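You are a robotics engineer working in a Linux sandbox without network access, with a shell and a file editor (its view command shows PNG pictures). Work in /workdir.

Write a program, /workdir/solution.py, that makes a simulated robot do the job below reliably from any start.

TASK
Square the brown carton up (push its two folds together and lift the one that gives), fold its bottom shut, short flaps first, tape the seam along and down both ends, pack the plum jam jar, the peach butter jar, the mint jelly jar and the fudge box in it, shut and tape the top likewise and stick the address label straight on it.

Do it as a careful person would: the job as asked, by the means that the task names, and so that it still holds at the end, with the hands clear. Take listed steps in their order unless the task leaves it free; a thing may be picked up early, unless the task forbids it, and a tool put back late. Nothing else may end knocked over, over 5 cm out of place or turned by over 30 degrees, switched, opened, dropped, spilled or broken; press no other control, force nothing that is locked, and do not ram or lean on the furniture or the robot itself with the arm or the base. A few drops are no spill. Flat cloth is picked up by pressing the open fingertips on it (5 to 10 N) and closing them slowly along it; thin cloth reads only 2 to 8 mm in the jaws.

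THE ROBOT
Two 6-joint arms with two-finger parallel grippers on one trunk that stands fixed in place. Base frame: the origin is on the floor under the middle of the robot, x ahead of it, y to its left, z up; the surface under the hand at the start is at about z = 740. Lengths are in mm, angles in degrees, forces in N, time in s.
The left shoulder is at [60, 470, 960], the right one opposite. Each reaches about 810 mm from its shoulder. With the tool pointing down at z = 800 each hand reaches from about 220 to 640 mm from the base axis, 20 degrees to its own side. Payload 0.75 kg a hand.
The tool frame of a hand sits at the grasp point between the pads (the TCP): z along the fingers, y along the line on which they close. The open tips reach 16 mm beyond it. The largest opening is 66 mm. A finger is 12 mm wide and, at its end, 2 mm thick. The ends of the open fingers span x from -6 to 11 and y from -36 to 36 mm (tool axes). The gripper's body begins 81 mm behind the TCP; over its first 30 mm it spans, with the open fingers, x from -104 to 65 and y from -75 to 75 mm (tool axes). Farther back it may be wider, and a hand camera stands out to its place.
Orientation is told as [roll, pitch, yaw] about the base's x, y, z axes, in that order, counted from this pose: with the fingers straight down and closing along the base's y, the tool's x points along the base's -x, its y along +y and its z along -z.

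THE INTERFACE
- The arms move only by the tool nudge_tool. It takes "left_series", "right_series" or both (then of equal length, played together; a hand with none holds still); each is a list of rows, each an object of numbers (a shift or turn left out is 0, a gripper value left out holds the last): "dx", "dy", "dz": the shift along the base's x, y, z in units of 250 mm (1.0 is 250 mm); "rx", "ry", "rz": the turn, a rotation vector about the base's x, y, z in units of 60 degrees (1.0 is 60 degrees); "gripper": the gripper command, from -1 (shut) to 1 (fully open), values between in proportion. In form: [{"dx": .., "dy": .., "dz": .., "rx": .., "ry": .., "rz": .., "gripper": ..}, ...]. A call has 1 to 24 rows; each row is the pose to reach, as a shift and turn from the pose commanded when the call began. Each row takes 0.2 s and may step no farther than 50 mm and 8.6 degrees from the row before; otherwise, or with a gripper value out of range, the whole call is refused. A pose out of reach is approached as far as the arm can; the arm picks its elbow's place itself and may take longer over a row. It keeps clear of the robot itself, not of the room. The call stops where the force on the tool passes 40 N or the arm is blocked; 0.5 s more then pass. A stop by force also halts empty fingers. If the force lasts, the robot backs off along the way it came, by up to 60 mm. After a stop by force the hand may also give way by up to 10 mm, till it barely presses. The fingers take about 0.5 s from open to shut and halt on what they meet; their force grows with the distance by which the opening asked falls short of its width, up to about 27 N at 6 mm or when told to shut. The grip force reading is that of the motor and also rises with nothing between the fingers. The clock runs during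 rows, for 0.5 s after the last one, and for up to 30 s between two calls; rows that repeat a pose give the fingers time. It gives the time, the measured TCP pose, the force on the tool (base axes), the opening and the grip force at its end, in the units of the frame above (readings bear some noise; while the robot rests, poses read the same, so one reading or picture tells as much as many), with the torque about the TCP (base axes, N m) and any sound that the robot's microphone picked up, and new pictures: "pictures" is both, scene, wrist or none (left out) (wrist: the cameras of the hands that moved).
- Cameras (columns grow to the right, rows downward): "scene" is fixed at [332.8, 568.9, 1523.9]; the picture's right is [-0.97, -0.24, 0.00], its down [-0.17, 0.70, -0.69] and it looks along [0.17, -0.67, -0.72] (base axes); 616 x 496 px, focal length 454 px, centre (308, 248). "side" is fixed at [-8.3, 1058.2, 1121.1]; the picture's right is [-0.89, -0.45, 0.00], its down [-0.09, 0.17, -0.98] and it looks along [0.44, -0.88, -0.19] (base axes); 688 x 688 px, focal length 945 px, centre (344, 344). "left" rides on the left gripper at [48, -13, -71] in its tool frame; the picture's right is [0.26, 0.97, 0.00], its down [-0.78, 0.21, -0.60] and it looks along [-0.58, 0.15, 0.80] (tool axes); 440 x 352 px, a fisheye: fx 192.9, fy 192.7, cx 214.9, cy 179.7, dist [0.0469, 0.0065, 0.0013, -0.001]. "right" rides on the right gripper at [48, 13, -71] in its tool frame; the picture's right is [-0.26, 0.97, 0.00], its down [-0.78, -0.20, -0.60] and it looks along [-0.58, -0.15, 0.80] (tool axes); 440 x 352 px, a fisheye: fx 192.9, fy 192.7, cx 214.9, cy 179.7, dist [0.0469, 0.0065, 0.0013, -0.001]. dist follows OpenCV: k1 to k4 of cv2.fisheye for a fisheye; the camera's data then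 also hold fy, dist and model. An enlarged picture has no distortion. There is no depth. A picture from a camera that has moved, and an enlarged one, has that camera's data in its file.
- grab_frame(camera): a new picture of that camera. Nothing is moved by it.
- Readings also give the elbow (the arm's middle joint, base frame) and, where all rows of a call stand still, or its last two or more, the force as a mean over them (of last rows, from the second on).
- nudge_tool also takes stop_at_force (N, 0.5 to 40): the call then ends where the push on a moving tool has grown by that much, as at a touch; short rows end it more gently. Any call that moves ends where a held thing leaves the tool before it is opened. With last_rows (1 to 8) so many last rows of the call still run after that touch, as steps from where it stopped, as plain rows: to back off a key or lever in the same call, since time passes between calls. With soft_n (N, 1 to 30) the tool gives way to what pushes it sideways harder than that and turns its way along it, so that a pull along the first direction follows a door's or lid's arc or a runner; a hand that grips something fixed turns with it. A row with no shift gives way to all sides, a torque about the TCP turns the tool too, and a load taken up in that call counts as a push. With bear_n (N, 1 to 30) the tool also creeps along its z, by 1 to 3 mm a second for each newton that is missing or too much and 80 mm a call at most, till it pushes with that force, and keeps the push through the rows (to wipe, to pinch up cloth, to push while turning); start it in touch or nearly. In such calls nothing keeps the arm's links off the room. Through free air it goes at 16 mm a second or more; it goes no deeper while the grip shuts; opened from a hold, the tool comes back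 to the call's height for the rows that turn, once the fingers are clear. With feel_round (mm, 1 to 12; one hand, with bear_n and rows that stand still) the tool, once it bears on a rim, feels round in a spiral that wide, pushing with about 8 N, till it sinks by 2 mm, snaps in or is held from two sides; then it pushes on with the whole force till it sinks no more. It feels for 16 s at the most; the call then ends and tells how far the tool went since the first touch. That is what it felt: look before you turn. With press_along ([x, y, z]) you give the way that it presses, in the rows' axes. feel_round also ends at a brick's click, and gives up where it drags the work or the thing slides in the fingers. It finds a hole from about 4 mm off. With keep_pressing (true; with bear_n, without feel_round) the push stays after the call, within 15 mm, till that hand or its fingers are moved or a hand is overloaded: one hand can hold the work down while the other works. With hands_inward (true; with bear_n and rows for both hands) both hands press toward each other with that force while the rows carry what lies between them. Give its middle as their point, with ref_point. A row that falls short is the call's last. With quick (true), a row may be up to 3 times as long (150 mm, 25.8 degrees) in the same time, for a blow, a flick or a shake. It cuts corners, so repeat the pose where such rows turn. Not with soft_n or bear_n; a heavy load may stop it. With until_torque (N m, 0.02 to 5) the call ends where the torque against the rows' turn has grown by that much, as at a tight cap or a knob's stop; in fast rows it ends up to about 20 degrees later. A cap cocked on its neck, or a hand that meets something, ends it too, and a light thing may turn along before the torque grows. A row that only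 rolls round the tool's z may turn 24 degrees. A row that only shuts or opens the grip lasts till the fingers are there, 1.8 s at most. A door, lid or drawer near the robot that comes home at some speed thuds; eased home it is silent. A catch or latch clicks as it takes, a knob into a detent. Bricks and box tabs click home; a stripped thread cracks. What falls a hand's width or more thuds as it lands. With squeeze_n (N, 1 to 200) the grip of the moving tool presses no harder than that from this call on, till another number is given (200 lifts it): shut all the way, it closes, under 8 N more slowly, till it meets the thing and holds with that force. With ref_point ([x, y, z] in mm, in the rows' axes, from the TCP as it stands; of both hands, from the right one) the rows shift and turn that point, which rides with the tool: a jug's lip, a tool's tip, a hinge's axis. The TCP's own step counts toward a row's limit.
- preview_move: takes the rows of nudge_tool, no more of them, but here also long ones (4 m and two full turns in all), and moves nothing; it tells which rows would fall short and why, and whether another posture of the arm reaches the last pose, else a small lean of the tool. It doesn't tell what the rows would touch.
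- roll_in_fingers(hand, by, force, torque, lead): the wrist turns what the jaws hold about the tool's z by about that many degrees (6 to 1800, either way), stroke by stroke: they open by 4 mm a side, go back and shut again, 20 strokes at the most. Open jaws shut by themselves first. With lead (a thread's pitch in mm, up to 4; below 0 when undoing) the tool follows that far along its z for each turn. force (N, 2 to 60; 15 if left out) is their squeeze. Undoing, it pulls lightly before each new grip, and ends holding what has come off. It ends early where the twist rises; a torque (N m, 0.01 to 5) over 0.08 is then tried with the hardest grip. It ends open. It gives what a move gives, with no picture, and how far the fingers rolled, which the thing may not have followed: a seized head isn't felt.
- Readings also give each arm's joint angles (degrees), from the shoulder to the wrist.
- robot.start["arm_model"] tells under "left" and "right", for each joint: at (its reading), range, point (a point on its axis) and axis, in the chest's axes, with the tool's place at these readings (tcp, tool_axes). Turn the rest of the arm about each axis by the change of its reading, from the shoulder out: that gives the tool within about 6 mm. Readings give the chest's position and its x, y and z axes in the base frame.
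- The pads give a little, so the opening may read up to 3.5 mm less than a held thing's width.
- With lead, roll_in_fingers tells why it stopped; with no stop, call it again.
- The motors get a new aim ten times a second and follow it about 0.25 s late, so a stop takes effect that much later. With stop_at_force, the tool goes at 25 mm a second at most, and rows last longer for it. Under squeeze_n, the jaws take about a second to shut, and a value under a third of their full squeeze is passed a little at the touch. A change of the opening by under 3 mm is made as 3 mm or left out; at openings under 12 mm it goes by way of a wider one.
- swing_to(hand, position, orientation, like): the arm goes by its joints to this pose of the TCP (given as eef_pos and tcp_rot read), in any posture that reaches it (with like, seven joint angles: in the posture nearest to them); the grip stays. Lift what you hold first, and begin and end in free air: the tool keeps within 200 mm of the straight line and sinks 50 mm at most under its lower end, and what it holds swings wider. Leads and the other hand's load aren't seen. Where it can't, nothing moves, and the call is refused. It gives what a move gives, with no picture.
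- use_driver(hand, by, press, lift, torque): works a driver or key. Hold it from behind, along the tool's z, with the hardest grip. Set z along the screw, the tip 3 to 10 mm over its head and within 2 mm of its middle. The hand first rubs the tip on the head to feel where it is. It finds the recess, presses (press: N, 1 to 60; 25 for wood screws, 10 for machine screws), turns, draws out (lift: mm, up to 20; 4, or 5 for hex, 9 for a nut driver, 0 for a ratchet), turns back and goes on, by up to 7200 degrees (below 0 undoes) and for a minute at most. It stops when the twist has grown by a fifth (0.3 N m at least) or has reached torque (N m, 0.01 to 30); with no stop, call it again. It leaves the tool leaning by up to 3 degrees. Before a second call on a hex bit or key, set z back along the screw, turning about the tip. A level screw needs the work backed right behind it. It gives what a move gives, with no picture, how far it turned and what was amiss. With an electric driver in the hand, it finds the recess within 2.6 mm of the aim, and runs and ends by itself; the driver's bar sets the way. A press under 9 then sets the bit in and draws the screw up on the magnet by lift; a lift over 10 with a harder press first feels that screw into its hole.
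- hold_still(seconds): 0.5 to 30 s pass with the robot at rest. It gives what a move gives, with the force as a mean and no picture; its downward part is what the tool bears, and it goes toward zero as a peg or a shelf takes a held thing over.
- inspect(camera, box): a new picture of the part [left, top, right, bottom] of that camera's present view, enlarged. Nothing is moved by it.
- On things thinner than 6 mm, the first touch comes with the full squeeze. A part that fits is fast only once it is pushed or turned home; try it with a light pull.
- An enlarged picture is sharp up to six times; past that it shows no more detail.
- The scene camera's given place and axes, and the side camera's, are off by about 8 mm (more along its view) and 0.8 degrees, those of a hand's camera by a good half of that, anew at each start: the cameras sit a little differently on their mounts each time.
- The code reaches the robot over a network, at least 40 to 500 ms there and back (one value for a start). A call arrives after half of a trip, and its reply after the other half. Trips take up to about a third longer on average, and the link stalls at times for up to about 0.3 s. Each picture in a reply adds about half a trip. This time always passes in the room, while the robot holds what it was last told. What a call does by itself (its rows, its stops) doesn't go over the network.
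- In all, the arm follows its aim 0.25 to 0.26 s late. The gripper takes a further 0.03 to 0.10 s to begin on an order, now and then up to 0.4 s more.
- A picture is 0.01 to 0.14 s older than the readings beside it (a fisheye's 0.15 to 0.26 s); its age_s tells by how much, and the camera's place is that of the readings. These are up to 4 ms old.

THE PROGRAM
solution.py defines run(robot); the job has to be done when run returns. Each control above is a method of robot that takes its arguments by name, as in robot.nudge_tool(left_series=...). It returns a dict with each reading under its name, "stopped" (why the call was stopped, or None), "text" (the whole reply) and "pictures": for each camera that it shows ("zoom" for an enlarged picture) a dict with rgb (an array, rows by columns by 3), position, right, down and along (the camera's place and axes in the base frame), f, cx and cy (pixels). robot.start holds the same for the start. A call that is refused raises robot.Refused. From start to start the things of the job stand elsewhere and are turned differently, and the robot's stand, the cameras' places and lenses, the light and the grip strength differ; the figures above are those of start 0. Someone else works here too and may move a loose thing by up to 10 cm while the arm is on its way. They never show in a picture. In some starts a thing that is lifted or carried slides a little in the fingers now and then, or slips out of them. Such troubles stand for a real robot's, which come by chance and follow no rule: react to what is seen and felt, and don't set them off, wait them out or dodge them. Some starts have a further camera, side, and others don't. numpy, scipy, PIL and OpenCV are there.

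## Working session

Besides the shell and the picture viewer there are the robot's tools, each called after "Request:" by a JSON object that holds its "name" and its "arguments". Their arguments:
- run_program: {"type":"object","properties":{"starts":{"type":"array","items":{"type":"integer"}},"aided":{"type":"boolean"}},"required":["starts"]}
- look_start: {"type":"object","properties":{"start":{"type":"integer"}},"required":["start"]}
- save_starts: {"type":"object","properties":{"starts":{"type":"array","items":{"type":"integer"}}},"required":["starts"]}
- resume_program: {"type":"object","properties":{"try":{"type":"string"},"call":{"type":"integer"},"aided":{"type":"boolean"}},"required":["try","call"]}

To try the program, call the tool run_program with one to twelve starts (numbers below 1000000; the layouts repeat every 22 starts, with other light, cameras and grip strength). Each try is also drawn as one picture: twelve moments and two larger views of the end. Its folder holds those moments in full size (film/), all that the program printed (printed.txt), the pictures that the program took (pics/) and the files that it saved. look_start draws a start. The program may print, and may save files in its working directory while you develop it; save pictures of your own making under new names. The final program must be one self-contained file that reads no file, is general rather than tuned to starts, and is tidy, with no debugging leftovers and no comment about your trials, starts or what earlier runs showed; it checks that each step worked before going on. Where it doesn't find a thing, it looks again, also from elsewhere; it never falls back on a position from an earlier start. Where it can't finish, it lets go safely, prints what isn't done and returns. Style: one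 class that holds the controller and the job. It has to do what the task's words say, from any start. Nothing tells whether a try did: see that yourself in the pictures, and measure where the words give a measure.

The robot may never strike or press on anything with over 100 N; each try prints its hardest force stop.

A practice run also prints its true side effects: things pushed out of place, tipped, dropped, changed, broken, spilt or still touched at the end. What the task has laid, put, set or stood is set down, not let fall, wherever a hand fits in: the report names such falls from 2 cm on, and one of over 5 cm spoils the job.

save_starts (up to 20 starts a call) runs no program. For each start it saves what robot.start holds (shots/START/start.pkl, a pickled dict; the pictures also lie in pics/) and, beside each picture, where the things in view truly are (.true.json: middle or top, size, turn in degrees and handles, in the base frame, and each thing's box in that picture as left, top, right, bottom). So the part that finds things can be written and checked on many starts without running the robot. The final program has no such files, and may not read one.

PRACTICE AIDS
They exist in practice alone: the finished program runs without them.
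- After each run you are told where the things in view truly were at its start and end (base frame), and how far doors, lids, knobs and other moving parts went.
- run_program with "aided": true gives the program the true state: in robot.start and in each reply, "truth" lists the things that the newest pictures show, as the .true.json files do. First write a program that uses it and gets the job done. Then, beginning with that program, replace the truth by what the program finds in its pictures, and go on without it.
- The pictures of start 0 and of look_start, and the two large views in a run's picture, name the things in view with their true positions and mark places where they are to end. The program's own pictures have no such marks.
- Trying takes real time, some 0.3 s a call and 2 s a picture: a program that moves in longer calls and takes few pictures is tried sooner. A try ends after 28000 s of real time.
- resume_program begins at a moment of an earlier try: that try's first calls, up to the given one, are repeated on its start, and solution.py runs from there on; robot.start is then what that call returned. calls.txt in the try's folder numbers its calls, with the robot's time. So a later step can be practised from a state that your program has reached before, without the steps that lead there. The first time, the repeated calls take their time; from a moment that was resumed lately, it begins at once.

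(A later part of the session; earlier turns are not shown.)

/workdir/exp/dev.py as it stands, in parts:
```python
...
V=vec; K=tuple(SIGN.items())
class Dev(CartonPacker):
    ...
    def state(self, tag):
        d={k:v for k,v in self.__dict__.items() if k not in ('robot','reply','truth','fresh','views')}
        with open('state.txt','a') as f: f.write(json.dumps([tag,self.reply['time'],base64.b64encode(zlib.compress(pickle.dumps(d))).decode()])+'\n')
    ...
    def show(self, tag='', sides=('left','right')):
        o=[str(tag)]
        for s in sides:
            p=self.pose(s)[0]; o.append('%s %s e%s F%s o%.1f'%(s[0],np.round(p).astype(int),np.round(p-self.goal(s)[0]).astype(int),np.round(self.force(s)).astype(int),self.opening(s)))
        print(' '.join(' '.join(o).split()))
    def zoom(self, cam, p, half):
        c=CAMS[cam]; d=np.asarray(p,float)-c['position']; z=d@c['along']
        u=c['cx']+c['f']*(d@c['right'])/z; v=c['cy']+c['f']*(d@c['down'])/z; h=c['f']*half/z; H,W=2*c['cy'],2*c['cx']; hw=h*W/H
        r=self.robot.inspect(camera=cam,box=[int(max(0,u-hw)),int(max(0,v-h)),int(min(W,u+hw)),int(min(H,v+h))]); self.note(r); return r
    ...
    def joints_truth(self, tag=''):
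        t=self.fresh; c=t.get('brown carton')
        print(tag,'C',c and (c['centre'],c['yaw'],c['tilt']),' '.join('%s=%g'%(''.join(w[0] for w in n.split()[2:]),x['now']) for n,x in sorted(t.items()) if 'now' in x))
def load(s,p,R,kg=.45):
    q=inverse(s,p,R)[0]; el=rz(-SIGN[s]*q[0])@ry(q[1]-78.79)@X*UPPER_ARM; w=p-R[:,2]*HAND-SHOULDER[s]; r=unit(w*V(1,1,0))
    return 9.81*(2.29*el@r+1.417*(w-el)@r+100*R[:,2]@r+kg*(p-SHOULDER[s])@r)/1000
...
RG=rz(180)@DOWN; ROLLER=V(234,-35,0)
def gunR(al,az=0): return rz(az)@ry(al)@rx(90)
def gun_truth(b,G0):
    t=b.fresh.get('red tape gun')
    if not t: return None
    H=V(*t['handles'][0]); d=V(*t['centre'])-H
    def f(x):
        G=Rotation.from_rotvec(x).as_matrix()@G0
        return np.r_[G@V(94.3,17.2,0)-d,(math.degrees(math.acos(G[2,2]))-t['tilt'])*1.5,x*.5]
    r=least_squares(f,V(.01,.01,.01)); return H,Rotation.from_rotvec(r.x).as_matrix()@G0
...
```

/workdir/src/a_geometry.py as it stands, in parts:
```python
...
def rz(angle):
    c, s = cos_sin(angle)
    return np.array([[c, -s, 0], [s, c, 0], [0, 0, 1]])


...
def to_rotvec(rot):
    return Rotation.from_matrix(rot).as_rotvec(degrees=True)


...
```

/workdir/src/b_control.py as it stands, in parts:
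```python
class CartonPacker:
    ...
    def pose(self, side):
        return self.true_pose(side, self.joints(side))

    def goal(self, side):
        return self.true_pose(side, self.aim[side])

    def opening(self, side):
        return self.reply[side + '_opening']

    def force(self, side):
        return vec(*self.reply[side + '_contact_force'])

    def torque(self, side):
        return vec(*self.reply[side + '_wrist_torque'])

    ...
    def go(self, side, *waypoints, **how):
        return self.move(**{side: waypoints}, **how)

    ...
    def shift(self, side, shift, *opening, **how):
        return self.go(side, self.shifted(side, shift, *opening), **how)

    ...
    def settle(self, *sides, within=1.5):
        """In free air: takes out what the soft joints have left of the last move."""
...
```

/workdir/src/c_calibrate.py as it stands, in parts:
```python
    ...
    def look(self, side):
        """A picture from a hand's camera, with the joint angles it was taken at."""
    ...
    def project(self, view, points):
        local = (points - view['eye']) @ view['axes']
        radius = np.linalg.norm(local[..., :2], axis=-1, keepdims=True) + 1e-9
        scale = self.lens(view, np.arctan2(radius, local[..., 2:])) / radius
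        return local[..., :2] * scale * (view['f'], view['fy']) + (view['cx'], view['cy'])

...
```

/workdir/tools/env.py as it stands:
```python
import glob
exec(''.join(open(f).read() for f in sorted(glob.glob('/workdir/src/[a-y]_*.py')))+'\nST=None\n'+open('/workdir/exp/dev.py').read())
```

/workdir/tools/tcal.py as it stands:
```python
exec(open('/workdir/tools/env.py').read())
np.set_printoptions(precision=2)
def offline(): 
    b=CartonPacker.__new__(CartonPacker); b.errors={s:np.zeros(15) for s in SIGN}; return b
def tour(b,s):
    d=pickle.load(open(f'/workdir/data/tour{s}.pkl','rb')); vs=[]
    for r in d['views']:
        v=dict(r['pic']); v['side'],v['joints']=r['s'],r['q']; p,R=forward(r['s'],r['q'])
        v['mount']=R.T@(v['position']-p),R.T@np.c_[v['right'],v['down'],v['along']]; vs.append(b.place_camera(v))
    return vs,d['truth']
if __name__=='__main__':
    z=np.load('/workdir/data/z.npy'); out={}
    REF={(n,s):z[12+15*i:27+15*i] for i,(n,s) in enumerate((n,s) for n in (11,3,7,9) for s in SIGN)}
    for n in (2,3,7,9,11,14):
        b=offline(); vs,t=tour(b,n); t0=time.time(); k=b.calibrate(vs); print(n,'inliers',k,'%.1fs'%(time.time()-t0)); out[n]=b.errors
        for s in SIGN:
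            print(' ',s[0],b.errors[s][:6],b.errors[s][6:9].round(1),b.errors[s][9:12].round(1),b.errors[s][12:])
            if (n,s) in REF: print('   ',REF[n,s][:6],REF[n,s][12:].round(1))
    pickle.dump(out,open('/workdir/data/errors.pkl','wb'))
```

```bash
cd /workdir && cat runs/049*/printed.txt | cut -c1-200; ./pv 49 5 380
```

```text
(135, -42, 84) t0.08 e [  1.   0. -13.] o22 
(135, -42, 84) t0.11 e [ 2. -1. -1.] o22 true [141.  -9. -48.] a84 gr[ 46.  -4. -12.] c[423.0, -70.0]
[ 0.1  1.4  0.3 -0.5  0.1  0.1]
  ! ['heard: rip']
(110, -42, 84, 22) t-1.08 e [10. -5.  0.] o26 true [114. -11. -48.] a86 gr[ 44.  -3. -13.] c[423.0, -70.0]
  ! ['heard: rip']
(110, -2, 84, 22) t-0.89 e [10. -5. -3.] o26 true [115.  -9. -13.] a86 gr[ 43.  -4. -12.] c[423.0, -70.0]
(116, -2, 84, 0) t0.12 e [ 2. -3.  6.] o22 true [128.  -5.  -8.] a82 gr[ 40.  -4. -12.] c[423.0, -70.0]
(95, 2, 78) t-0.29 e [ 5. -4.  7.] o22 true [113.  -5.  -3.] a76 gr[ 39.  -3. -11.] c[423.0, -70.0]
(45, 2, 78) t-0.86 e [14. -6.  0.] o24 true [115.  -7.  -4.] a63 gr[ 37.  -3. -11.] c[423.0, -70.0]
  ! ['heard: rip']
  ! ['heard: snap, rip, rip']
(-40, 2, 62) t-0.26 e [ 2. -3. 17.] o23 true [-5. 10. 13.] a55 gr[ 33.  -3. -10.] c[333.0, -36.0]
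(-98, 2, 32, -20) t0.41 e [ 3. -1.  8.] o22 true [-42.   9.  54.] a14 gr[30. -1. -8.] c[333.0, -36.0]
  ! ['heard: snap, rip']
(-122, -10, 30) t-0.69 e [-2. -1. 20.] o22 true [-96.  15.  11.] a26 gr[30. -2. -7.] c[333.0, -36.0]
  ! ['heard: snap']
(-110, -10, 30, -20) t0.39 e [ 3. -1. 11.] o22 true [-54.   6.  49.] a12 gr[30. -2. -8.] c[333.0, -36.0]
(-110, -50, 30, -20) t-0.01 e [ 2.  0. 11.] o22 true [-53.  10.  12.] a10 gr[30. -1. -8.] c[333.0, -36.0]
  ! ['heard: rip']
(-112, -50, 38, -15) t-0.65 e [ 2.  1. 20.] o22 true [-50.  11.  13.] a19 gr[30. -2. -8.] c[333.0, -36.0]
(-112, -50, 44, -10) t-0.81 e [-1. -0. 26.] o23 true [-49.  12.  12.] a25 gr[30. -2. -8.] c[333.0, -36.0]
(-112, -50, 50, -5) t-0.94 e [-2. -1. 32.] o24 true [-46.   9.  12.] a31 gr[31. -3. -8.] c[333.0, -36.0]
  ! ['heard: rip']
(-150, 50, 48) t0.31 e [ 1. -2.  6.] o22 
  ! ['heard: snap']
(0, 120, 45) t0.34 e [ 1. -3.  9.] o22 
 C ([333.0, -36.0, 861.0], -19.0, 90) bbf=90.5 btf=0.2 bw=90.3 fbf=90.5 lbf=92.6 lw=89.7 rbf=93.3 rw=89.7
```

View /workdir/view/a.jpg

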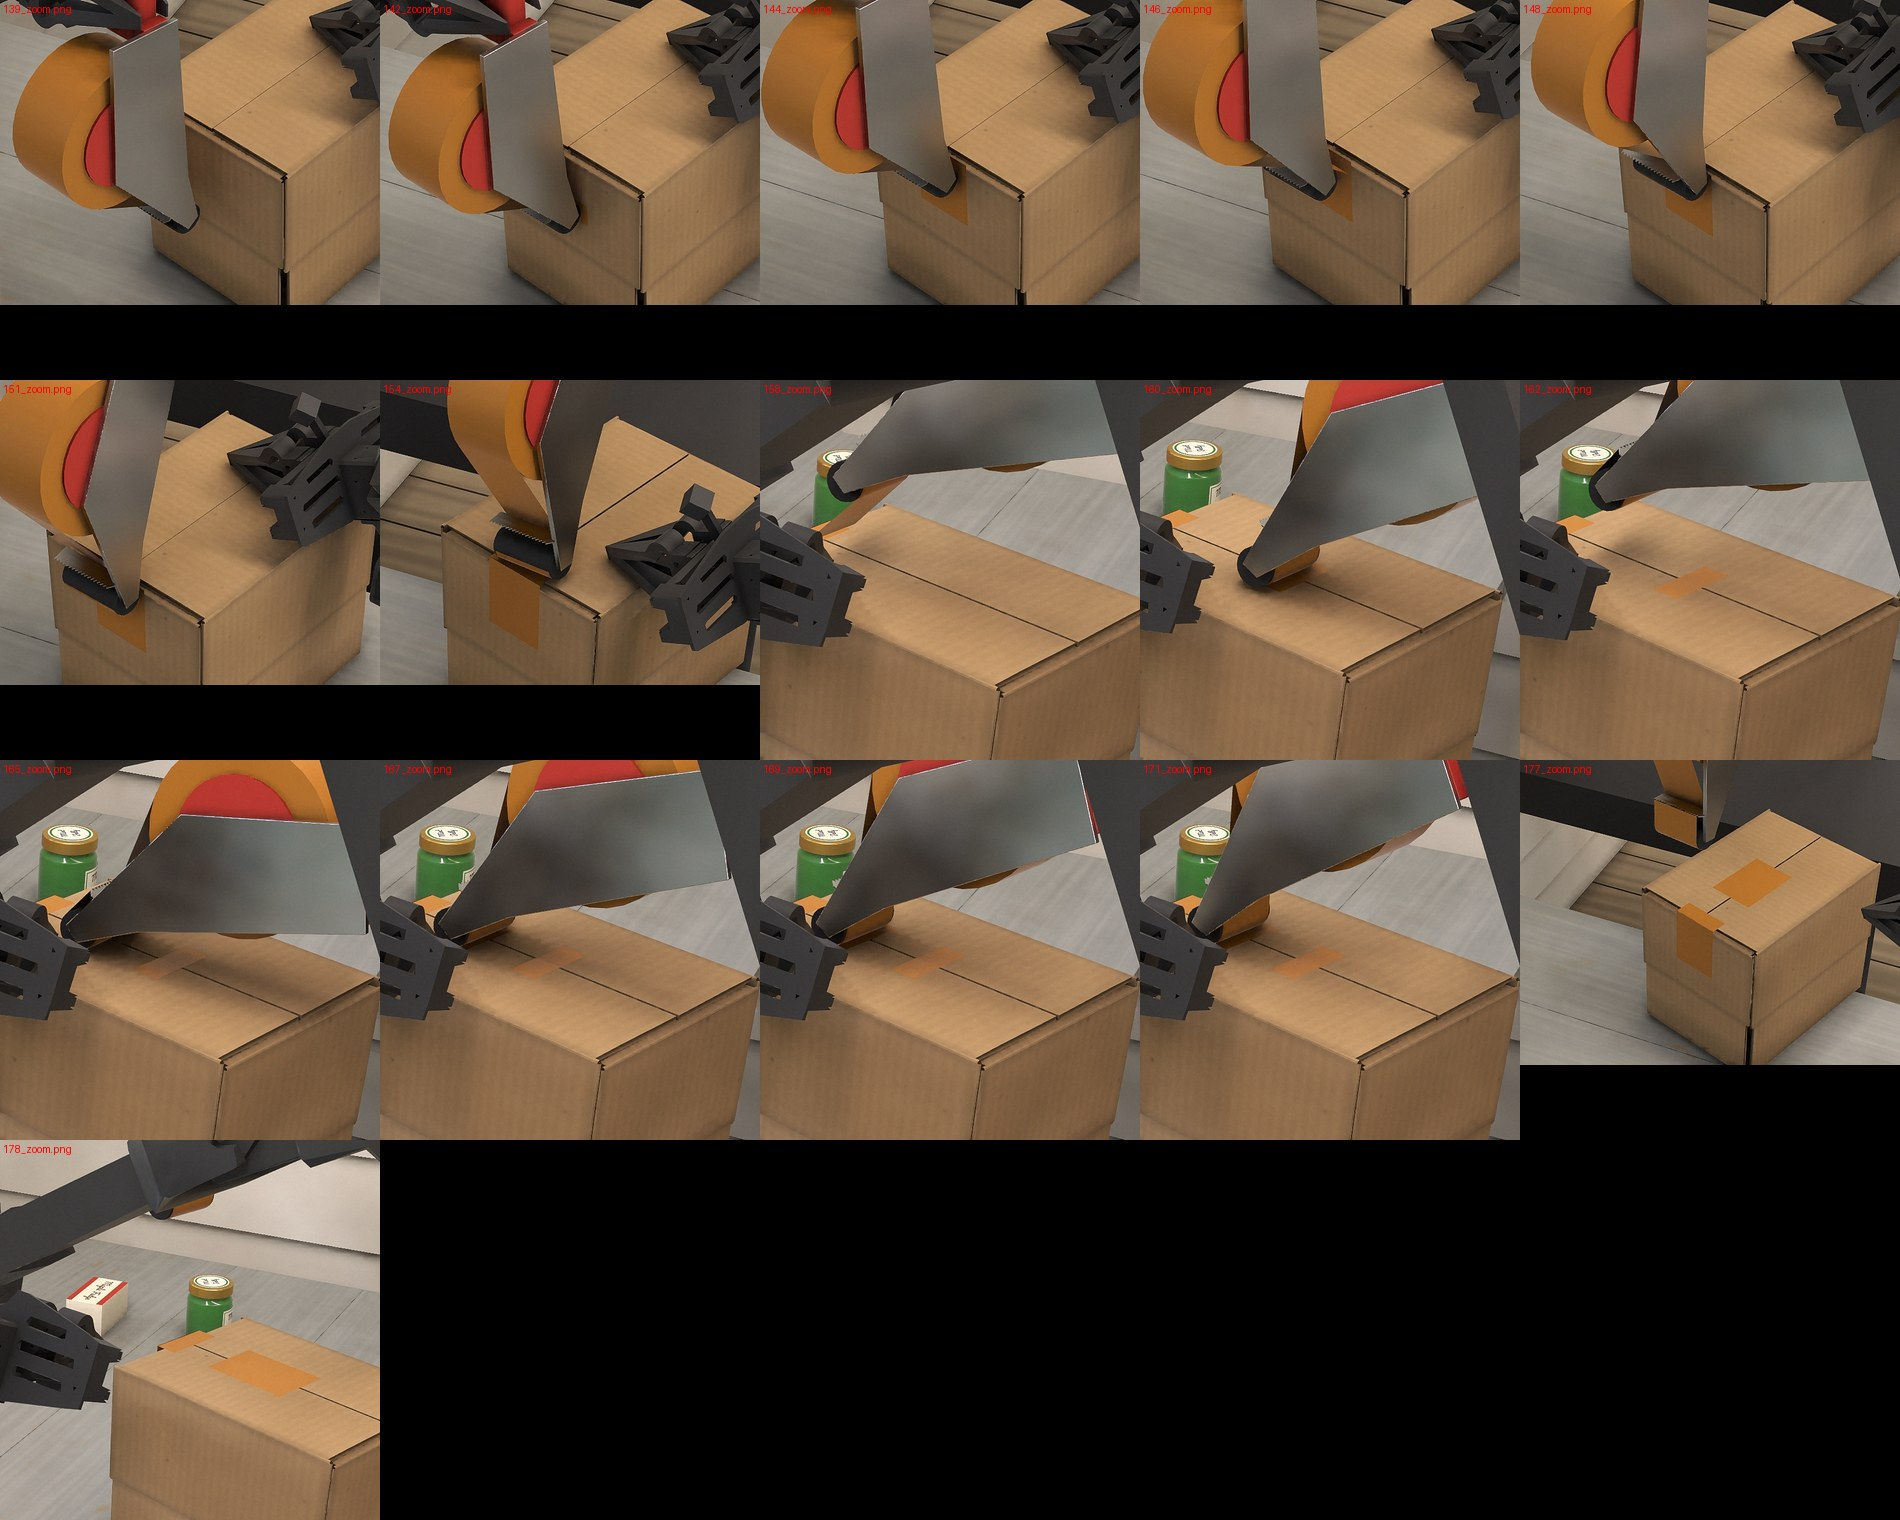

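```bash
cd /workdir && cat > exp/e22.py <<'E'
C=V(444.8,1.2,911); AZ=-17; W=rz(AZ); GR=V(46,-3,-9)
def P(x,z,al,tw=0,y=0):
    G=gunR(al,AZ); return C+W@V(x,y,z)+G@(GR-ROLLER),gunR(al+tw,AZ)@RG
def run(robot):
    b=Dev(robot); log=[]
    def step(*L,v=25,see=None,cam=()):
        b.go('right',*[P(*l) for l in L],speed=v,turn=15); x,z,al=L[-1][:3]; s=''; r=None
        if see:
            b.zoom(see,C+W@V(x,0,0),110); g=gun_truth(b,gunR(al,AZ))
            if g:
                p,R=b.pose('right'); gr=g[1].T@(p-g[0]); GR[0]=gr[0]; r=W.T@(g[0]+g[1]@ROLLER-C)
                s='true %s a%.0f gr%s %s c%s'%(np.round(r),math.degrees(math.asin(-g[1][2,0])),np.round(gr),np.round(to_rotvec(g[1].T@R@RG.T)),b.fresh['brown carton']['centre'][:2])
                for c in cam: log.append((b.look(c),g))
        print(np.round(L[-1]).astype(int),'t%.2f'%(b.torque('right')@W[:,1]),'e',np.round(W.T@(b.pose('right')[0]-b.goal('right')[0])),'o%.0f'%b.opening('right'),s); return r
    step((135,-45,84),v=60); b.settle('right'); step((135,-45,84),see='scene',cam=('right','left'))
    step((116,-45,84),(110,-45,84,22)); step((110,-15,84,22),see='scene',cam=('right',)); step((110,3,84,22),see='scene'); step((114,3,84,3),see='scene')
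    r=step((114,22,82,4),(93,22,78,4),see='scene',cam=('right','left')); x=93-(r[0]-93)
    step((x,0,78,4),see='scene'); step((45,0,78,4),see='scene')
    b.state('top')
    b.shift('left',W@V(0,68,0),speed=30); b.show('slid')
    step((0,0,78,4),(-50,0,72,6),v=40,see='scene'); step((-95,0,66,8),see='side',cam=('right','left')); b.state('edge')
    step((-125,0,64,4),see='side'); step((-125,-8,30,0),see='side'); step((-110,-8,30,-20),see='side'); step((-110,-50,30,-20),see='side',cam=('right',))
    b.state('down')
    for al,tw in ((45,-20),(52,-20),(60,-20)):
        step((-110,-50,al,tw),see='side')
        if 'snap' in b.reply['text']: break
    step((-125,-50,48),(-150,-50,48),(-150,50,48),v=60); b.shift('left',V(0,0,70)); b.shift('left',V(30,100,0)); step((0,120,45),v=100)
    b.state('cut'); b.zoom('scene',C,150); b.zoom('side',C,150); b.joints_truth(); pickle.dump(log,open('log.pkl','wb'))
E
./mk exp/e22.py 2 44 ready
```

```text
resume /workdir/runs/044_start2 102
```

Request:
{"name": "resume_program", "arguments": {"try": "runs/044_start2", "call": 102, "aided": true}}

```text
start 2: the program ran to its end; ended at 224 s after 60 calls; force stops 0; side effects: parcel gun is still touched; picture: runs/050_start2/film.png
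truly, at the start (base frame, mm): brown carton middle [465.0, 82.0, 742.0], turned -90.0 degrees; plum jam jar middle [665.0, 209.0, 773.0], turned -21.0 degrees; brown carton inside top [423.0, 82.0, 816.0], turned -90.0 degrees; peach butter jar middle [664.0, 446.0, 773.0], turned -117.0 degrees; mint jelly jar middle [583.0, -393.0, 773.0], turned -55.0 degrees; fudge box middle [712.0, -365.0, 760.0], turned 94.0 degrees; address label middle [415.0, 380.0, 815.0], turned -90.0 degrees; brown carton left bottom flap middle [384.0, 110.0, 748.0], turned to 0.0 degrees (shut 90.0, open 0.0); label feeder middle [441.0, 380.0, 777.0], turned -90.0 degrees; brown carton left wall middle [465.0, 110.0, 748.0], turned to 2.0 degrees (shut 90.0, open 0.0); brown carton front bottom flap middle [380.0, 82.0, 742.0], turned to 0.0 degrees (shut 90.0, open 0.0); brown carton left top flap middle [546.0, 110.0, 748.0], turned to 0.0 degrees (shut 90.0, open 0.0); brown carton front top flap middle [550.0, 82.0, 742.0], turned to 0.0 degrees (shut 90.0, open 0.0); brown carton back bottom flap middle [380.0, -62.0, 751.0], turned to 0.0 degrees (shut 90.0, open 0.0); brown carton back wall middle [465.0, -62.0, 751.0], turned to 178.0 degrees (shut 90.0, open 0.0); brown carton right bottom flap middle [384.0, -90.0, 744.0], turned to -0.0 degrees (shut 90.0, open 0.0)
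truly, at the end (base frame, mm): brown carton middle [429.0, -19.0, 861.0], turned -21.0 degrees; plum jam jar middle [665.0, 209.0, 773.0], turned -21.0 degrees; brown carton inside top [456.0, 51.0, 903.0], turned -21.0 degrees; peach butter jar middle [664.0, 446.0, 773.0], turned -117.0 degrees; mint jelly jar middle [583.0, -393.0, 773.0], turned -55.0 degrees; fudge box middle [712.0, -365.0, 760.0], turned 94.0 degrees; address label middle [415.0, 380.0, 815.0], turned -90.0 degrees; red tape gun middle [388.0, 18.0, 1169.0], turned -9.0 degrees; brown carton back bottom flap middle [469.0, 86.0, 909.0], turned to 89.7 degrees (shut 90.0, open 0.0); brown carton back wall middle [482.0, 120.0, 861.0], turned to 90.2 degrees (shut 90.0, open 0.0); brown carton left bottom flap middle [395.0, 74.0, 904.0], turned to 92.3 degrees (shut 90.0, open 0.0); brown carton left wall middle [361.0, 87.0, 861.0], turned to 89.8 degrees (shut 90.0, open 0.0); brown carton front bottom flap middle [442.0, 16.0, 909.0], turned to 90.5 degrees (shut 90.0, open 0.0); brown carton right bottom flap middle [517.0, 28.0, 903.0], turned to 93.3 degrees (shut 90.0, open 0.0); brown carton back top flap middle [480.0, 115.0, 776.0], turned to 8.1 degrees (shut 90.0, open 0.0); brown carton right wall middle [551.0, 14.0, 861.0], turned to 89.8 degrees (shut 90.0, open 0.0)
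truly, parts that move: brown carton left bottom flap turns from 90 (shut) to 0 (open) degrees: 0 at the start, 0 to 93.5 on the way, 92.3 at the end; brown carton left wall turns from 90 (shut) to 0 (open) degrees: 2 at the start, 2 to 89.9 on the way, 89.8 at the end; brown carton front bottom flap turns from 90 (shut) to 0 (open) degrees: 0 at the start, 0 to 90.6 on the way, 90.5 at the end; brown carton left top flap turns from 90 (shut) to 0 (open) degrees: 0 at the start, 0 to 0.5 on the way, 0.5 at the end; brown carton front top flap turns from 90 (shut) to 0 (open) degrees: 0 at the start, 0 to 0 on the way, 0 at the end; brown carton back bottom flap turns from 90 (shut) to 0 (open) degrees: 0 at the start, 0 to 89.8 on the way, 89.7 at the end; brown carton back wall turns from 90 (shut) to 0 (open) degrees: 178 at the start, 90.1 to 178 on the way, 90.2 at the end; brown carton right bottom flap turns from 90 (shut) to 0 (open) degrees: -0 at the start, -0 to 93.3 on the way, 93.3 at the end
[135 -45  84] t0.07 e [ -0.   1. -13.] o22 
[135 -45  84] t0.09 e [ 1. -1.  3.] o22 true [136.  -0. -43.] a84 gr[ 46.  -4. -12.] [ 0. -1. -0.] c[423.0, -70.0]
  ! ['heard: rip']
[110 -45  84  22] t-1.08 e [10. -5.  5.] o26 
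  ! ['heard: rip']
[110 -15  84  22] t-0.86 e [10. -5.  2.] o26 true [115.   3. -18.] a85 gr[ 43.  -4. -11.] [  0.  -3. -16.] c[423.0, -70.0]
  ! ['heard: rip']
[110   3  84  22] t0.10 e [ 1. -1.  9.] o22 true [37. 12. 27.] a73 gr[ 40.  -0. -11.] [ 3. -5.  0.] c[423.0, -70.0]
[114   3  84   3] t0.19 e [-0. -2. 10.] o22 true [105.  16.  13.] a83 gr[ 39.  -4. -12.] [-2. -5.  1.] c[423.0, -70.0]
[93 22 78  4] t0.08 e [ 1. -0.  3.] o22 true [78. 15. 24.] a81 gr[ 38.  -4. -12.] [-1. -5.  1.] c[423.0, -70.0]
[108   0  78   4] t0.12 e [-1. -2. 16.] o22 true [93. 19. 16.] a80 gr[ 38.  -5. -11.] [-3. -5.  1.] c[423.0, -70.0]
[45  0 78  4] t0.03 e [ 1. -2. 14.] o22 true [32. 21. 15.] a80 gr[ 39.  -4. -11.] [-2. -5.  1.] c[423.0, -70.0]
slid l [408 71 919] e[-1 -8 20] F[ 2 -7 8] o0.0 r [ 481 -3 1123] e[-1 -2 14] F[ 4 2 -4] o21.7
  ! ['heard: snap']
[-50   0  72   6] t-0.35 e [ 5. -3. 15.] o22 true [-57.  10.  13.] a75 gr[ 38.  -5. -10.] [-0. -3. -1.] c[429.0, -25.0]
[-95   0  66   8] t0.13 e [ 2. -2. 12.] o22 true [-120.   12.    7.] a74 gr[38. -5. -9.] [-1. -3. -0.] c[429.0, -24.0]
[-125    0   64    4] t0.16 e [ 2. -1.  8.] o22 true [-137.   13.    5.] a68 gr[38. -4. -8.] [-0. -3. -1.] c[429.0, -24.0]
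[-125   -8   30    0] t0.33 e [ 3. -1. 10.] o22 true [-123.    9.   -5.] a32 gr[35. -3. -7.] [-0. -2.  0.] c[429.0, -24.0]
[-110   -8   30  -20] t0.39 e [ 3. -0.  8.] o22 true [-75.   8.  50.] a13 gr[34. -2. -7.] [ 0. -2.  1.] c[431.0, -22.0]
[-110  -50   30  -20] t0.36 e [2. 0. 9.] o22 true [-78.  11.  12.] a13 gr[34. -2. -8.] [ 0. -3.  1.] c[431.0, -22.0]
[-110  -50   45  -20] t0.09 e [ 1.  1. 13.] o22 true [-62.  11.  10.] a26 gr[34. -3. -8.] [ 0. -2.  1.] c[431.0, -22.0]
[-110  -50   52  -20] t-0.04 e [ 1. -0. 18.] o22 true [-56.  12.  11.] a32 gr[35. -3. -8.] [-0. -2.  1.] c[431.0, -22.0]
[-110  -50   60  -20] t-0.23 e [-0. -1. 22.] o22 true [-46.  14.  12.] a38 gr[36. -4. -8.] [ 0. -3.  0.] c[431.0, -22.0]
[-150   50   48] t0.29 e [ 0. -2.  9.] o23 
[  0 120  45] t0.30 e [ 1. -4. 12.] o23 
 C ([429.0, -19.0, 861.0], -21.0, 90) bbf=89.7 btf=8.1 bw=90.2 fbf=90.5 lbf=92.3 lw=89.8 rbf=93.3 rw=89.8
```

```bash
cd /workdir && ./pv 50 7 260
```

```text
(no output)
```

View /workdir/view/a.jpg

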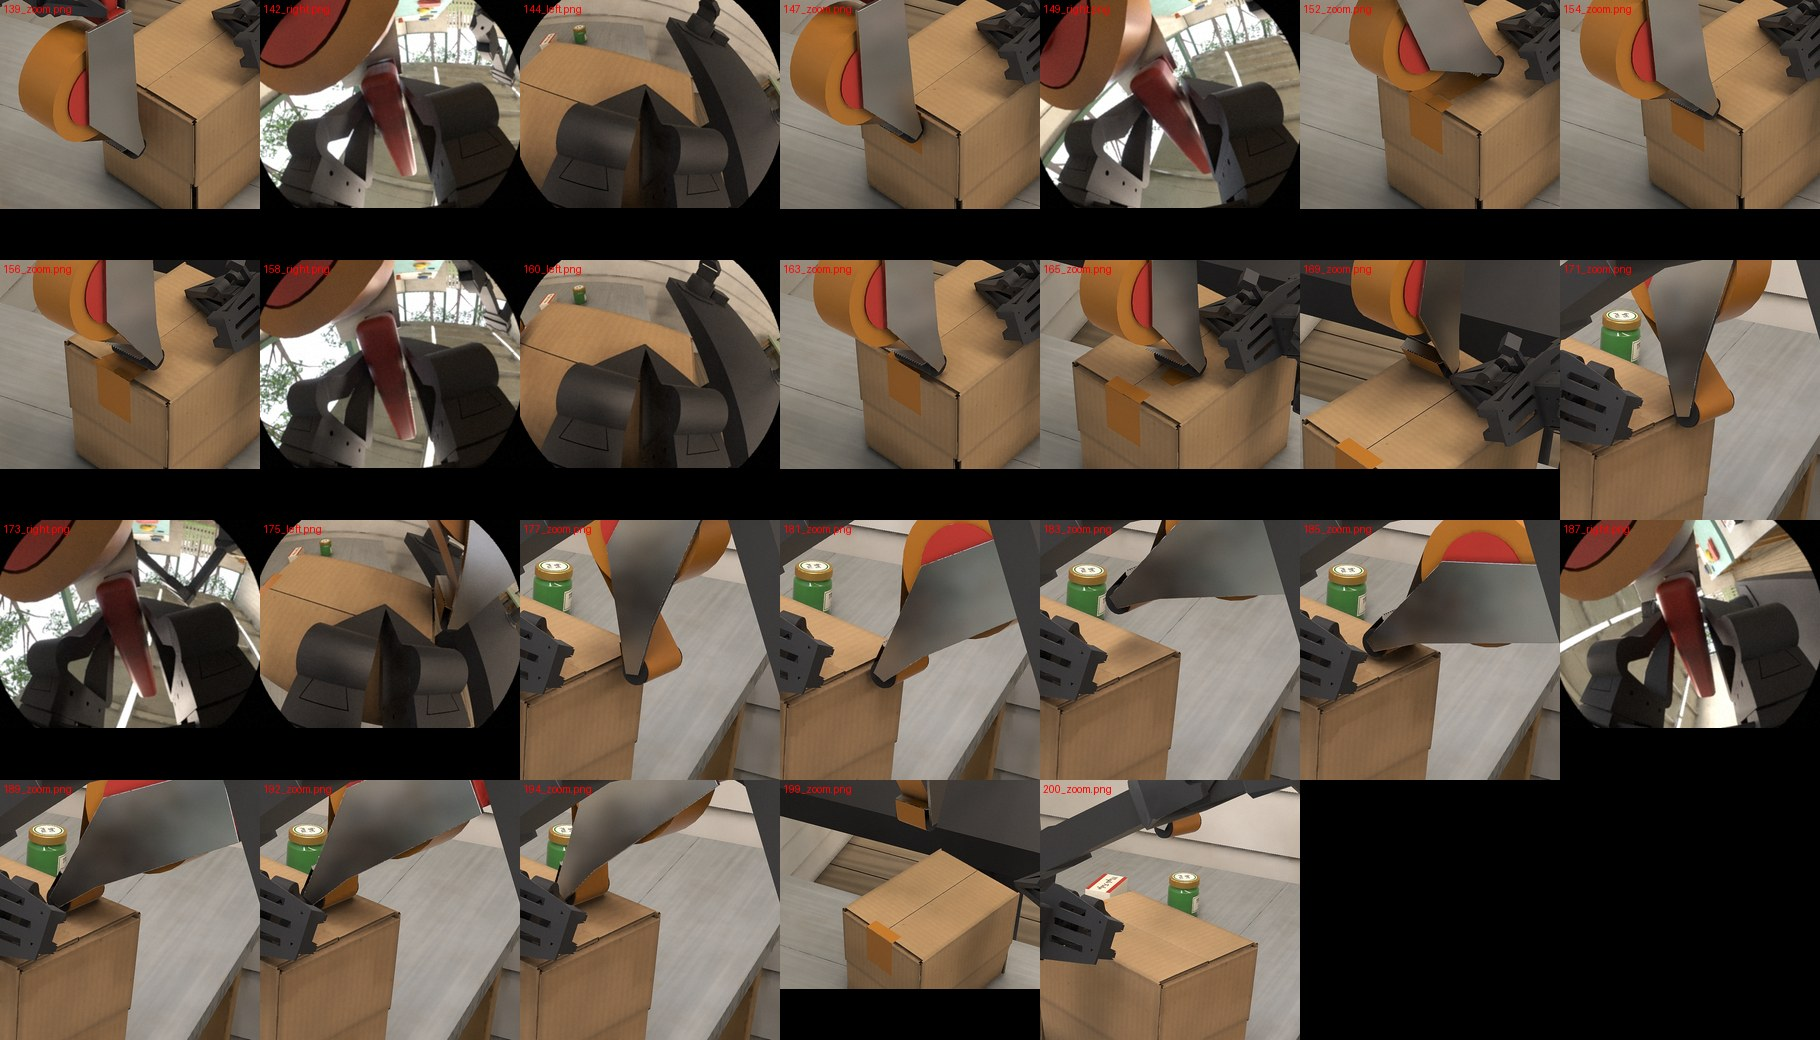

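```bash
cd /workdir
cp runs/050_start2/log.pkl data/gun50.pkl; cat > /tmp/t4.py <<'E'
exec(open('/workdir/tools/tcal.py').read().split("if __name__")[0])
b=offline(); L=[x for x in pickle.load(open('/workdir/data/gun50.pkl','rb')) if x[0]['side']=='right']
def circ(c,r,w): a=np.linspace(0,6.283,60); return np.c_[c[0]+r*np.cos(a),c[1]+r*np.sin(a),np.full(60,w)]
def rect(u0,u1,v,w): return np.concatenate([np.linspace(a,b,20) for a,b in zip([(u0,-v,w),(u1,-v,w),(u1,v,w),(u0,v,w)],[(u1,-v,w),(u1,v,w),(u0,v,w),(u0,-v,w)])])
ims=[]
for v,(H,G) in (L[0],L[3]):
    im=cv2.resize(v['rgb'],None,fx=2,fy=2,interpolation=cv2.INTER_CUBIC)
    for P in (circ((125,25),54,24),circ((125,25),54,-24),circ((125,25),38,24),rect(-65,65,10,16)):
        cv2.polylines(im,[(b.project(v,H+P@G.T)*2+.5).round().astype(np.int32)],False,(0,255,0),1)
    ims.append(im)
cv2.imwrite('/workdir/view/a.jpg',np.hstack(ims)[:,:,::-1])
E
python3 /tmp/t4.py
```

```text
(no output)
```

View /workdir/view/a.jpg

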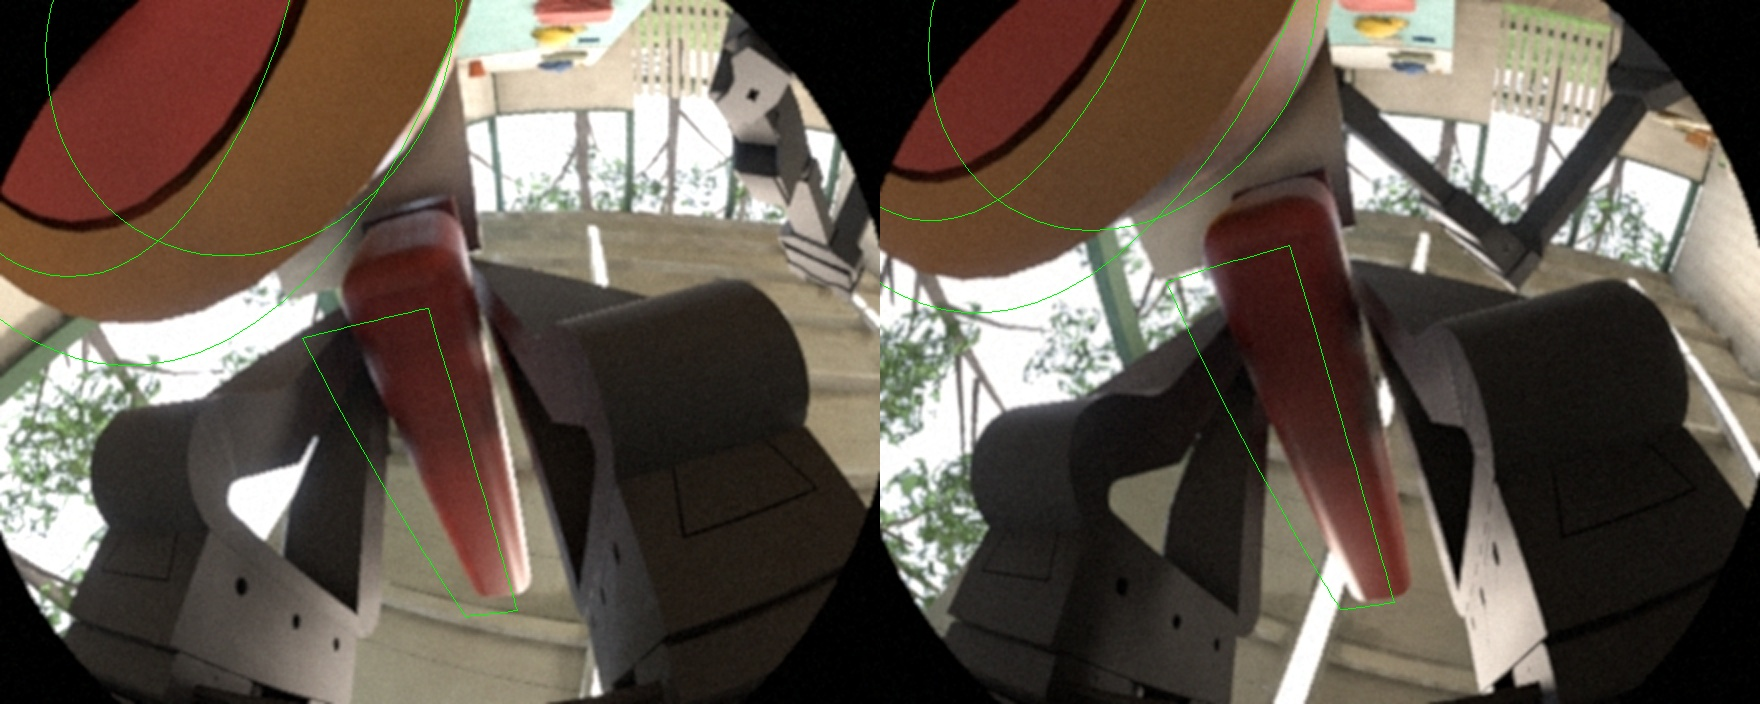

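```bash
cd /workdir && cat > exp/e22.py <<'E'
C=V(444.8,1.2,911); AZ=-17; W=rz(AZ); GR=V(46,-4,-11); PV=[0.]
def P(x,z,al,tw=0,y=0):
    G=gunR(al,AZ); return C+W@V(x,y-PV[0],z)+G@(GR-ROLLER),gunR(al+tw,AZ)@RG
def run(robot):
    b=Dev(robot); log=[]
    def step(*L,v=25,see=None,cam=()):
        b.go('right',*[P(*l) for l in L],speed=v,turn=15); x,z,al=L[-1][:3]; s=''; r=None
        if see:
            b.zoom(see,C+W@V(x,0,0),110); g=gun_truth(b,gunR(al,AZ))
            if g:
                p,R=b.pose('right'); gr=g[1].T@(p-g[0]); GR[0]=gr[0]; GR[2]=gr[2]; r=W.T@(g[0]+g[1]@ROLLER-C); a=to_rotvec(g[1].T@R@RG.T); PV[0]=-a[1]*3.2
                s='true %s a%.0f gr%s %s c%s'%(np.round(r),math.degrees(math.asin(-g[1][2,0])),np.round(gr),np.round(a),b.fresh['brown carton']['centre'][:2])
                for c in cam: log.append((b.look(c),g))
        print(np.round(L[-1]).astype(int),'t%.2f'%(b.torque('right')@W[:,1]),'e',np.round(W.T@(b.pose('right')[0]-b.goal('right')[0])),'F%.0f'%b.force('right')[2],s); return r
    def untrim():
        b.aim['right']=b.aim['right']-b.trim['right']; b.trim['right']=np.zeros(6)
    step((135,-45,84),v=60); b.settle('right'); step((135,-45,84),see='scene')
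    step((116,-45,84),(110,-45,84,22)); step((110,-8,84,22),see='scene'); step((116,-8,84,0),see='scene')
    r=step((116,22,82),(95,22,78),see='scene'); x=95-(r[0]-95); untrim()
    step((x,0,78),see='scene'); step((55,0,78),see='scene')
    b.state('top')
    lp=b.goal('left'); b.go('left',(lp[0]+V(0,0,50),lp[1]),(lp[0]+W@V(0,68,50),lp[1]),(lp[0]+W@V(0,68,0),lp[1]),speed=50); b.show('moved')
    step((-20,-3,76),v=40,see='scene'); step((-90,-5,72),see='side'); b.state('edge')
    step((-128,-5,70),see='side'); step((-128,-14,40,0)); b.settle('right'); step((-128,-14,40,0),see='side'); step((-112,-14,40),(-108,-14,40,-20),see='side'); step((-108,-50,40,-20),see='side')
    b.state('down')
    for al,tw in ((47,-20),(54,-20),(60,-20)):
        step((-108,-50,al,tw),see='side')
        if 'snap' in b.reply['text']: break
    step((-125,-50,48),(-150,-50,48),(-150,50,48),v=60); b.shift('left',V(0,0,70)); b.shift('left',V(30,100,0)); step((0,120,45),v=100)
    b.state('cut'); b.zoom('scene',C,150); b.zoom('side',C,150); b.joints_truth(); pickle.dump(log,open('log.pkl','wb'))
E
./mk exp/e22.py 2 44 ready
```

```text
resume /workdir/runs/044_start2 102
```

Request:
{"name": "resume_program", "arguments": {"try": "runs/044_start2", "call": 102, "aided": true}}

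```text
start 2: the program ran to its end; ended at 215 s after 43 calls; force stops 0; side effects: parcel gun is still touched; picture: runs/051_start2/film.png
truly, at the start (base frame, mm): brown carton middle [465.0, 82.0, 742.0], turned -90.0 degrees; plum jam jar middle [665.0, 209.0, 773.0], turned -21.0 degrees; brown carton inside top [423.0, 82.0, 816.0], turned -90.0 degrees; peach butter jar middle [664.0, 446.0, 773.0], turned -117.0 degrees; mint jelly jar middle [583.0, -393.0, 773.0], turned -55.0 degrees; fudge box middle [712.0, -365.0, 760.0], turned 94.0 degrees; address label middle [415.0, 380.0, 815.0], turned -90.0 degrees; brown carton left bottom flap middle [384.0, 110.0, 748.0], turned to 0.0 degrees (shut 90.0, open 0.0); label feeder middle [441.0, 380.0, 777.0], turned -90.0 degrees; brown carton left wall middle [465.0, 110.0, 748.0], turned to 2.0 degrees (shut 90.0, open 0.0); brown carton front bottom flap middle [380.0, 82.0, 742.0], turned to 0.0 degrees (shut 90.0, open 0.0); brown carton left top flap middle [546.0, 110.0, 748.0], turned to 0.0 degrees (shut 90.0, open 0.0); brown carton front top flap middle [550.0, 82.0, 742.0], turned to 0.0 degrees (shut 90.0, open 0.0); brown carton back bottom flap middle [380.0, -62.0, 751.0], turned to 0.0 degrees (shut 90.0, open 0.0); brown carton back wall middle [465.0, -62.0, 751.0], turned to 178.0 degrees (shut 90.0, open 0.0); brown carton right bottom flap middle [384.0, -90.0, 744.0], turned to -0.0 degrees (shut 90.0, open 0.0)
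truly, at the end (base frame, mm): brown carton middle [347.0, -41.0, 861.0], turned -17.0 degrees; plum jam jar middle [665.0, 209.0, 773.0], turned -21.0 degrees; brown carton inside top [369.0, 30.0, 904.0], turned -17.0 degrees; peach butter jar middle [664.0, 446.0, 773.0], turned -117.0 degrees; mint jelly jar middle [583.0, -393.0, 773.0], turned -55.0 degrees; fudge box middle [712.0, -365.0, 760.0], turned 94.0 degrees; address label middle [415.0, 380.0, 815.0], turned -90.0 degrees; red tape gun middle [386.0, 3.0, 1153.0], turned -3.0 degrees; brown carton back bottom flap middle [381.0, 65.0, 909.0], turned to 90.5 degrees (shut 90.0, open 0.0); brown carton back wall middle [392.0, 101.0, 861.0], turned to 90.6 degrees (shut 90.0, open 0.0); brown carton right bottom flap middle [432.0, 11.0, 904.0], turned to 93.3 degrees (shut 90.0, open 0.0); brown carton left bottom flap middle [307.0, 49.0, 904.0], turned to 92.7 degrees (shut 90.0, open 0.0); brown carton right wall middle [467.0, 0.0, 861.0], turned to 89.4 degrees (shut 90.0, open 0.0); brown carton front bottom flap middle [358.0, -6.0, 909.0], turned to 90.5 degrees (shut 90.0, open 0.0); brown carton back top flap middle [392.0, 101.0, 776.0], turned to 0.3 degrees (shut 90.0, open 0.0); brown carton left wall middle [272.0, 60.0, 861.0], turned to 89.4 degrees (shut 90.0, open 0.0)
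truly, parts that move: brown carton left bottom flap turns from 90 (shut) to 0 (open) degrees: 0 at the start, 0 to 94 on the way, 92.7 at the end; brown carton left wall turns from 90 (shut) to 0 (open) degrees: 2 at the start, 2 to 89.8 on the way, 89.4 at the end; brown carton front bottom flap turns from 90 (shut) to 0 (open) degrees: 0 at the start, 0 to 90.6 on the way, 90.5 at the end; brown carton left top flap turns from 90 (shut) to 0 (open) degrees: 0 at the start, 0 to 0 on the way, 0 at the end; brown carton front top flap turns from 90 (shut) to 0 (open) degrees: 0 at the start, 0 to 0 on the way, 0 at the end; brown carton back bottom flap turns from 90 (shut) to 0 (open) degrees: 0 at the start, 0 to 90.5 on the way, 90.5 at the end; brown carton back wall turns from 90 (shut) to 0 (open) degrees: 178 at the start, 90.2 to 178 on the way, 90.6 at the end; brown carton right bottom flap turns from 90 (shut) to 0 (open) degrees: -0 at the start, -0 to 93.9 on the way, 93.3 at the end
[135 -45  84] t0.08 e [  1.   0. -14.] F-2 
[135 -45  84] t0.12 e [ 1. -1.  0.] F-7 true [136.   1. -44.] a84 gr[ 46.  -4. -12.] [ 0. -1. -0.] c[423.0, -70.0]
  ! ['heard: rip']
[110 -45  84  22] t-1.11 e [11. -6.  4.] F-6 
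  ! ['heard: rip']
[110  -8  84  22] t-0.82 e [11. -6.  0.] F-7 true [114.   2. -11.] a85 gr[ 44.  -4. -11.] [ -2.  -4. -16.] c[423.0, -70.0]
[116  -8  84   0] t0.16 e [ 1. -1. -1.] F-5 true [121.  -0. -13.] a82 gr[ 40.  -4. -12.] [ 0. -4. -1.] c[423.0, -70.0]
[95 22 78] t0.14 e [ 0. -1.  3.] F-4 true [96.  2. 24.] a77 gr[ 39.  -4. -12.] [-0. -5. -0.] c[423.0, -70.0]
  ! ['heard: rip']
[94  0 78] t-0.60 e [ 6. -1. -7.] F-2 true [113.  -3.  -8.] a74 gr[ 37.  -4. -12.] [-1. -4. -2.] c[423.0, -70.0]
[55  0 78] t-0.84 e [ 14.  -3. -17.] F-5 true [114.  -5. -12.] a65 gr[ 35.  -4. -12.] [ -2.  -6. -10.] c[423.0, -69.0]
moved l [414 75 921] e[ 5 -4 22] F[ 1 0 16] o0.0 r [ 489 -13 1094] e[ 2 1 -16] F[ 4 3 -4] o21.7
[-20  -3  76] t-0.89 e [ 14.  -2. -14.] F-6 true [ 44.   5. -10.] a61 gr[ 32.  -3. -11.] [ -1.  -9. -12.] c[358.0, -45.0]
  ! ['heard: rip, rip']
[-90  -5  72] t-0.25 e [ 0. -0.  3.] F0 true [-35.   3.  14.] a55 gr[ 30.  -3. -10.] [ -1.  -9. -15.] c[347.0, -41.0]
  ! ['heard: rip']
[-128   -5   70] t-0.18 e [ 0. -0.  0.] F-1 true [-77.   3.  14.] a54 gr[30. -4. -9.] [ -1.  -8. -14.] c[347.0, -41.0]
  ! ['heard: rip']
[-128  -14   40    0] t-0.09 e [-0.  0. -3.] F1 
[-128  -14   40    0] t-0.08 e [ 1. -0.  0.] F-4 true [-100.    4.   13.] a29 gr[29. -2. -9.] [  1.  -8. -11.] c[347.0, -41.0]
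[-108  -14   40  -20] t0.39 e [ 1. -0. -3.] F-6 true [-66.   3.  30.] a22 gr[27. -2. -9.] [-1. -9.  0.] c[347.0, -41.0]
  ! ['heard: rip']
[-108  -50   40  -20] t-0.36 e [-2.  1.  4.] F3 true [-66.   6.  10.] a19 gr[27. -2. -9.] [ 0. -8.  0.] c[347.0, -41.0]
[-108  -50   47  -20] t-0.41 e [-2.  1.  6.] F-3 true [-56.   8.  12.] a25 gr[27. -3. -9.] [-1. -8. -0.] c[347.0, -41.0]
  ! ['heard: rip']
[-108  -50   54  -20] t-0.52 e [-3.  0. 10.] F-2 true [-48.   7.  12.] a31 gr[27. -3. -9.] [-1. -8. -1.] c[347.0, -41.0]
[-108  -50   60  -20] t-0.65 e [-2. -0. 15.] F2 true [-41.  10.  12.] a36 gr[28. -3. -9.] [-0. -8. -1.] c[347.0, -41.0]
  ! ['heard: rip']
[-150   50   48] t0.34 e [-1.  1. -6.] F-8 
  ! ['heard: snap']
[  0 120  45] t0.31 e [ 2.  1. -7.] F-5 
 C ([347.0, -41.0, 861.0], -17.0, 90) bbf=90.5 btf=0.3 bw=90.6 fbf=90.5 lbf=92.7 lw=89.4 rbf=93.3 rw=89.4
```

```bash
cd /workdir && ./pv 51 6 260 5 99
```

```text
(no output)
```

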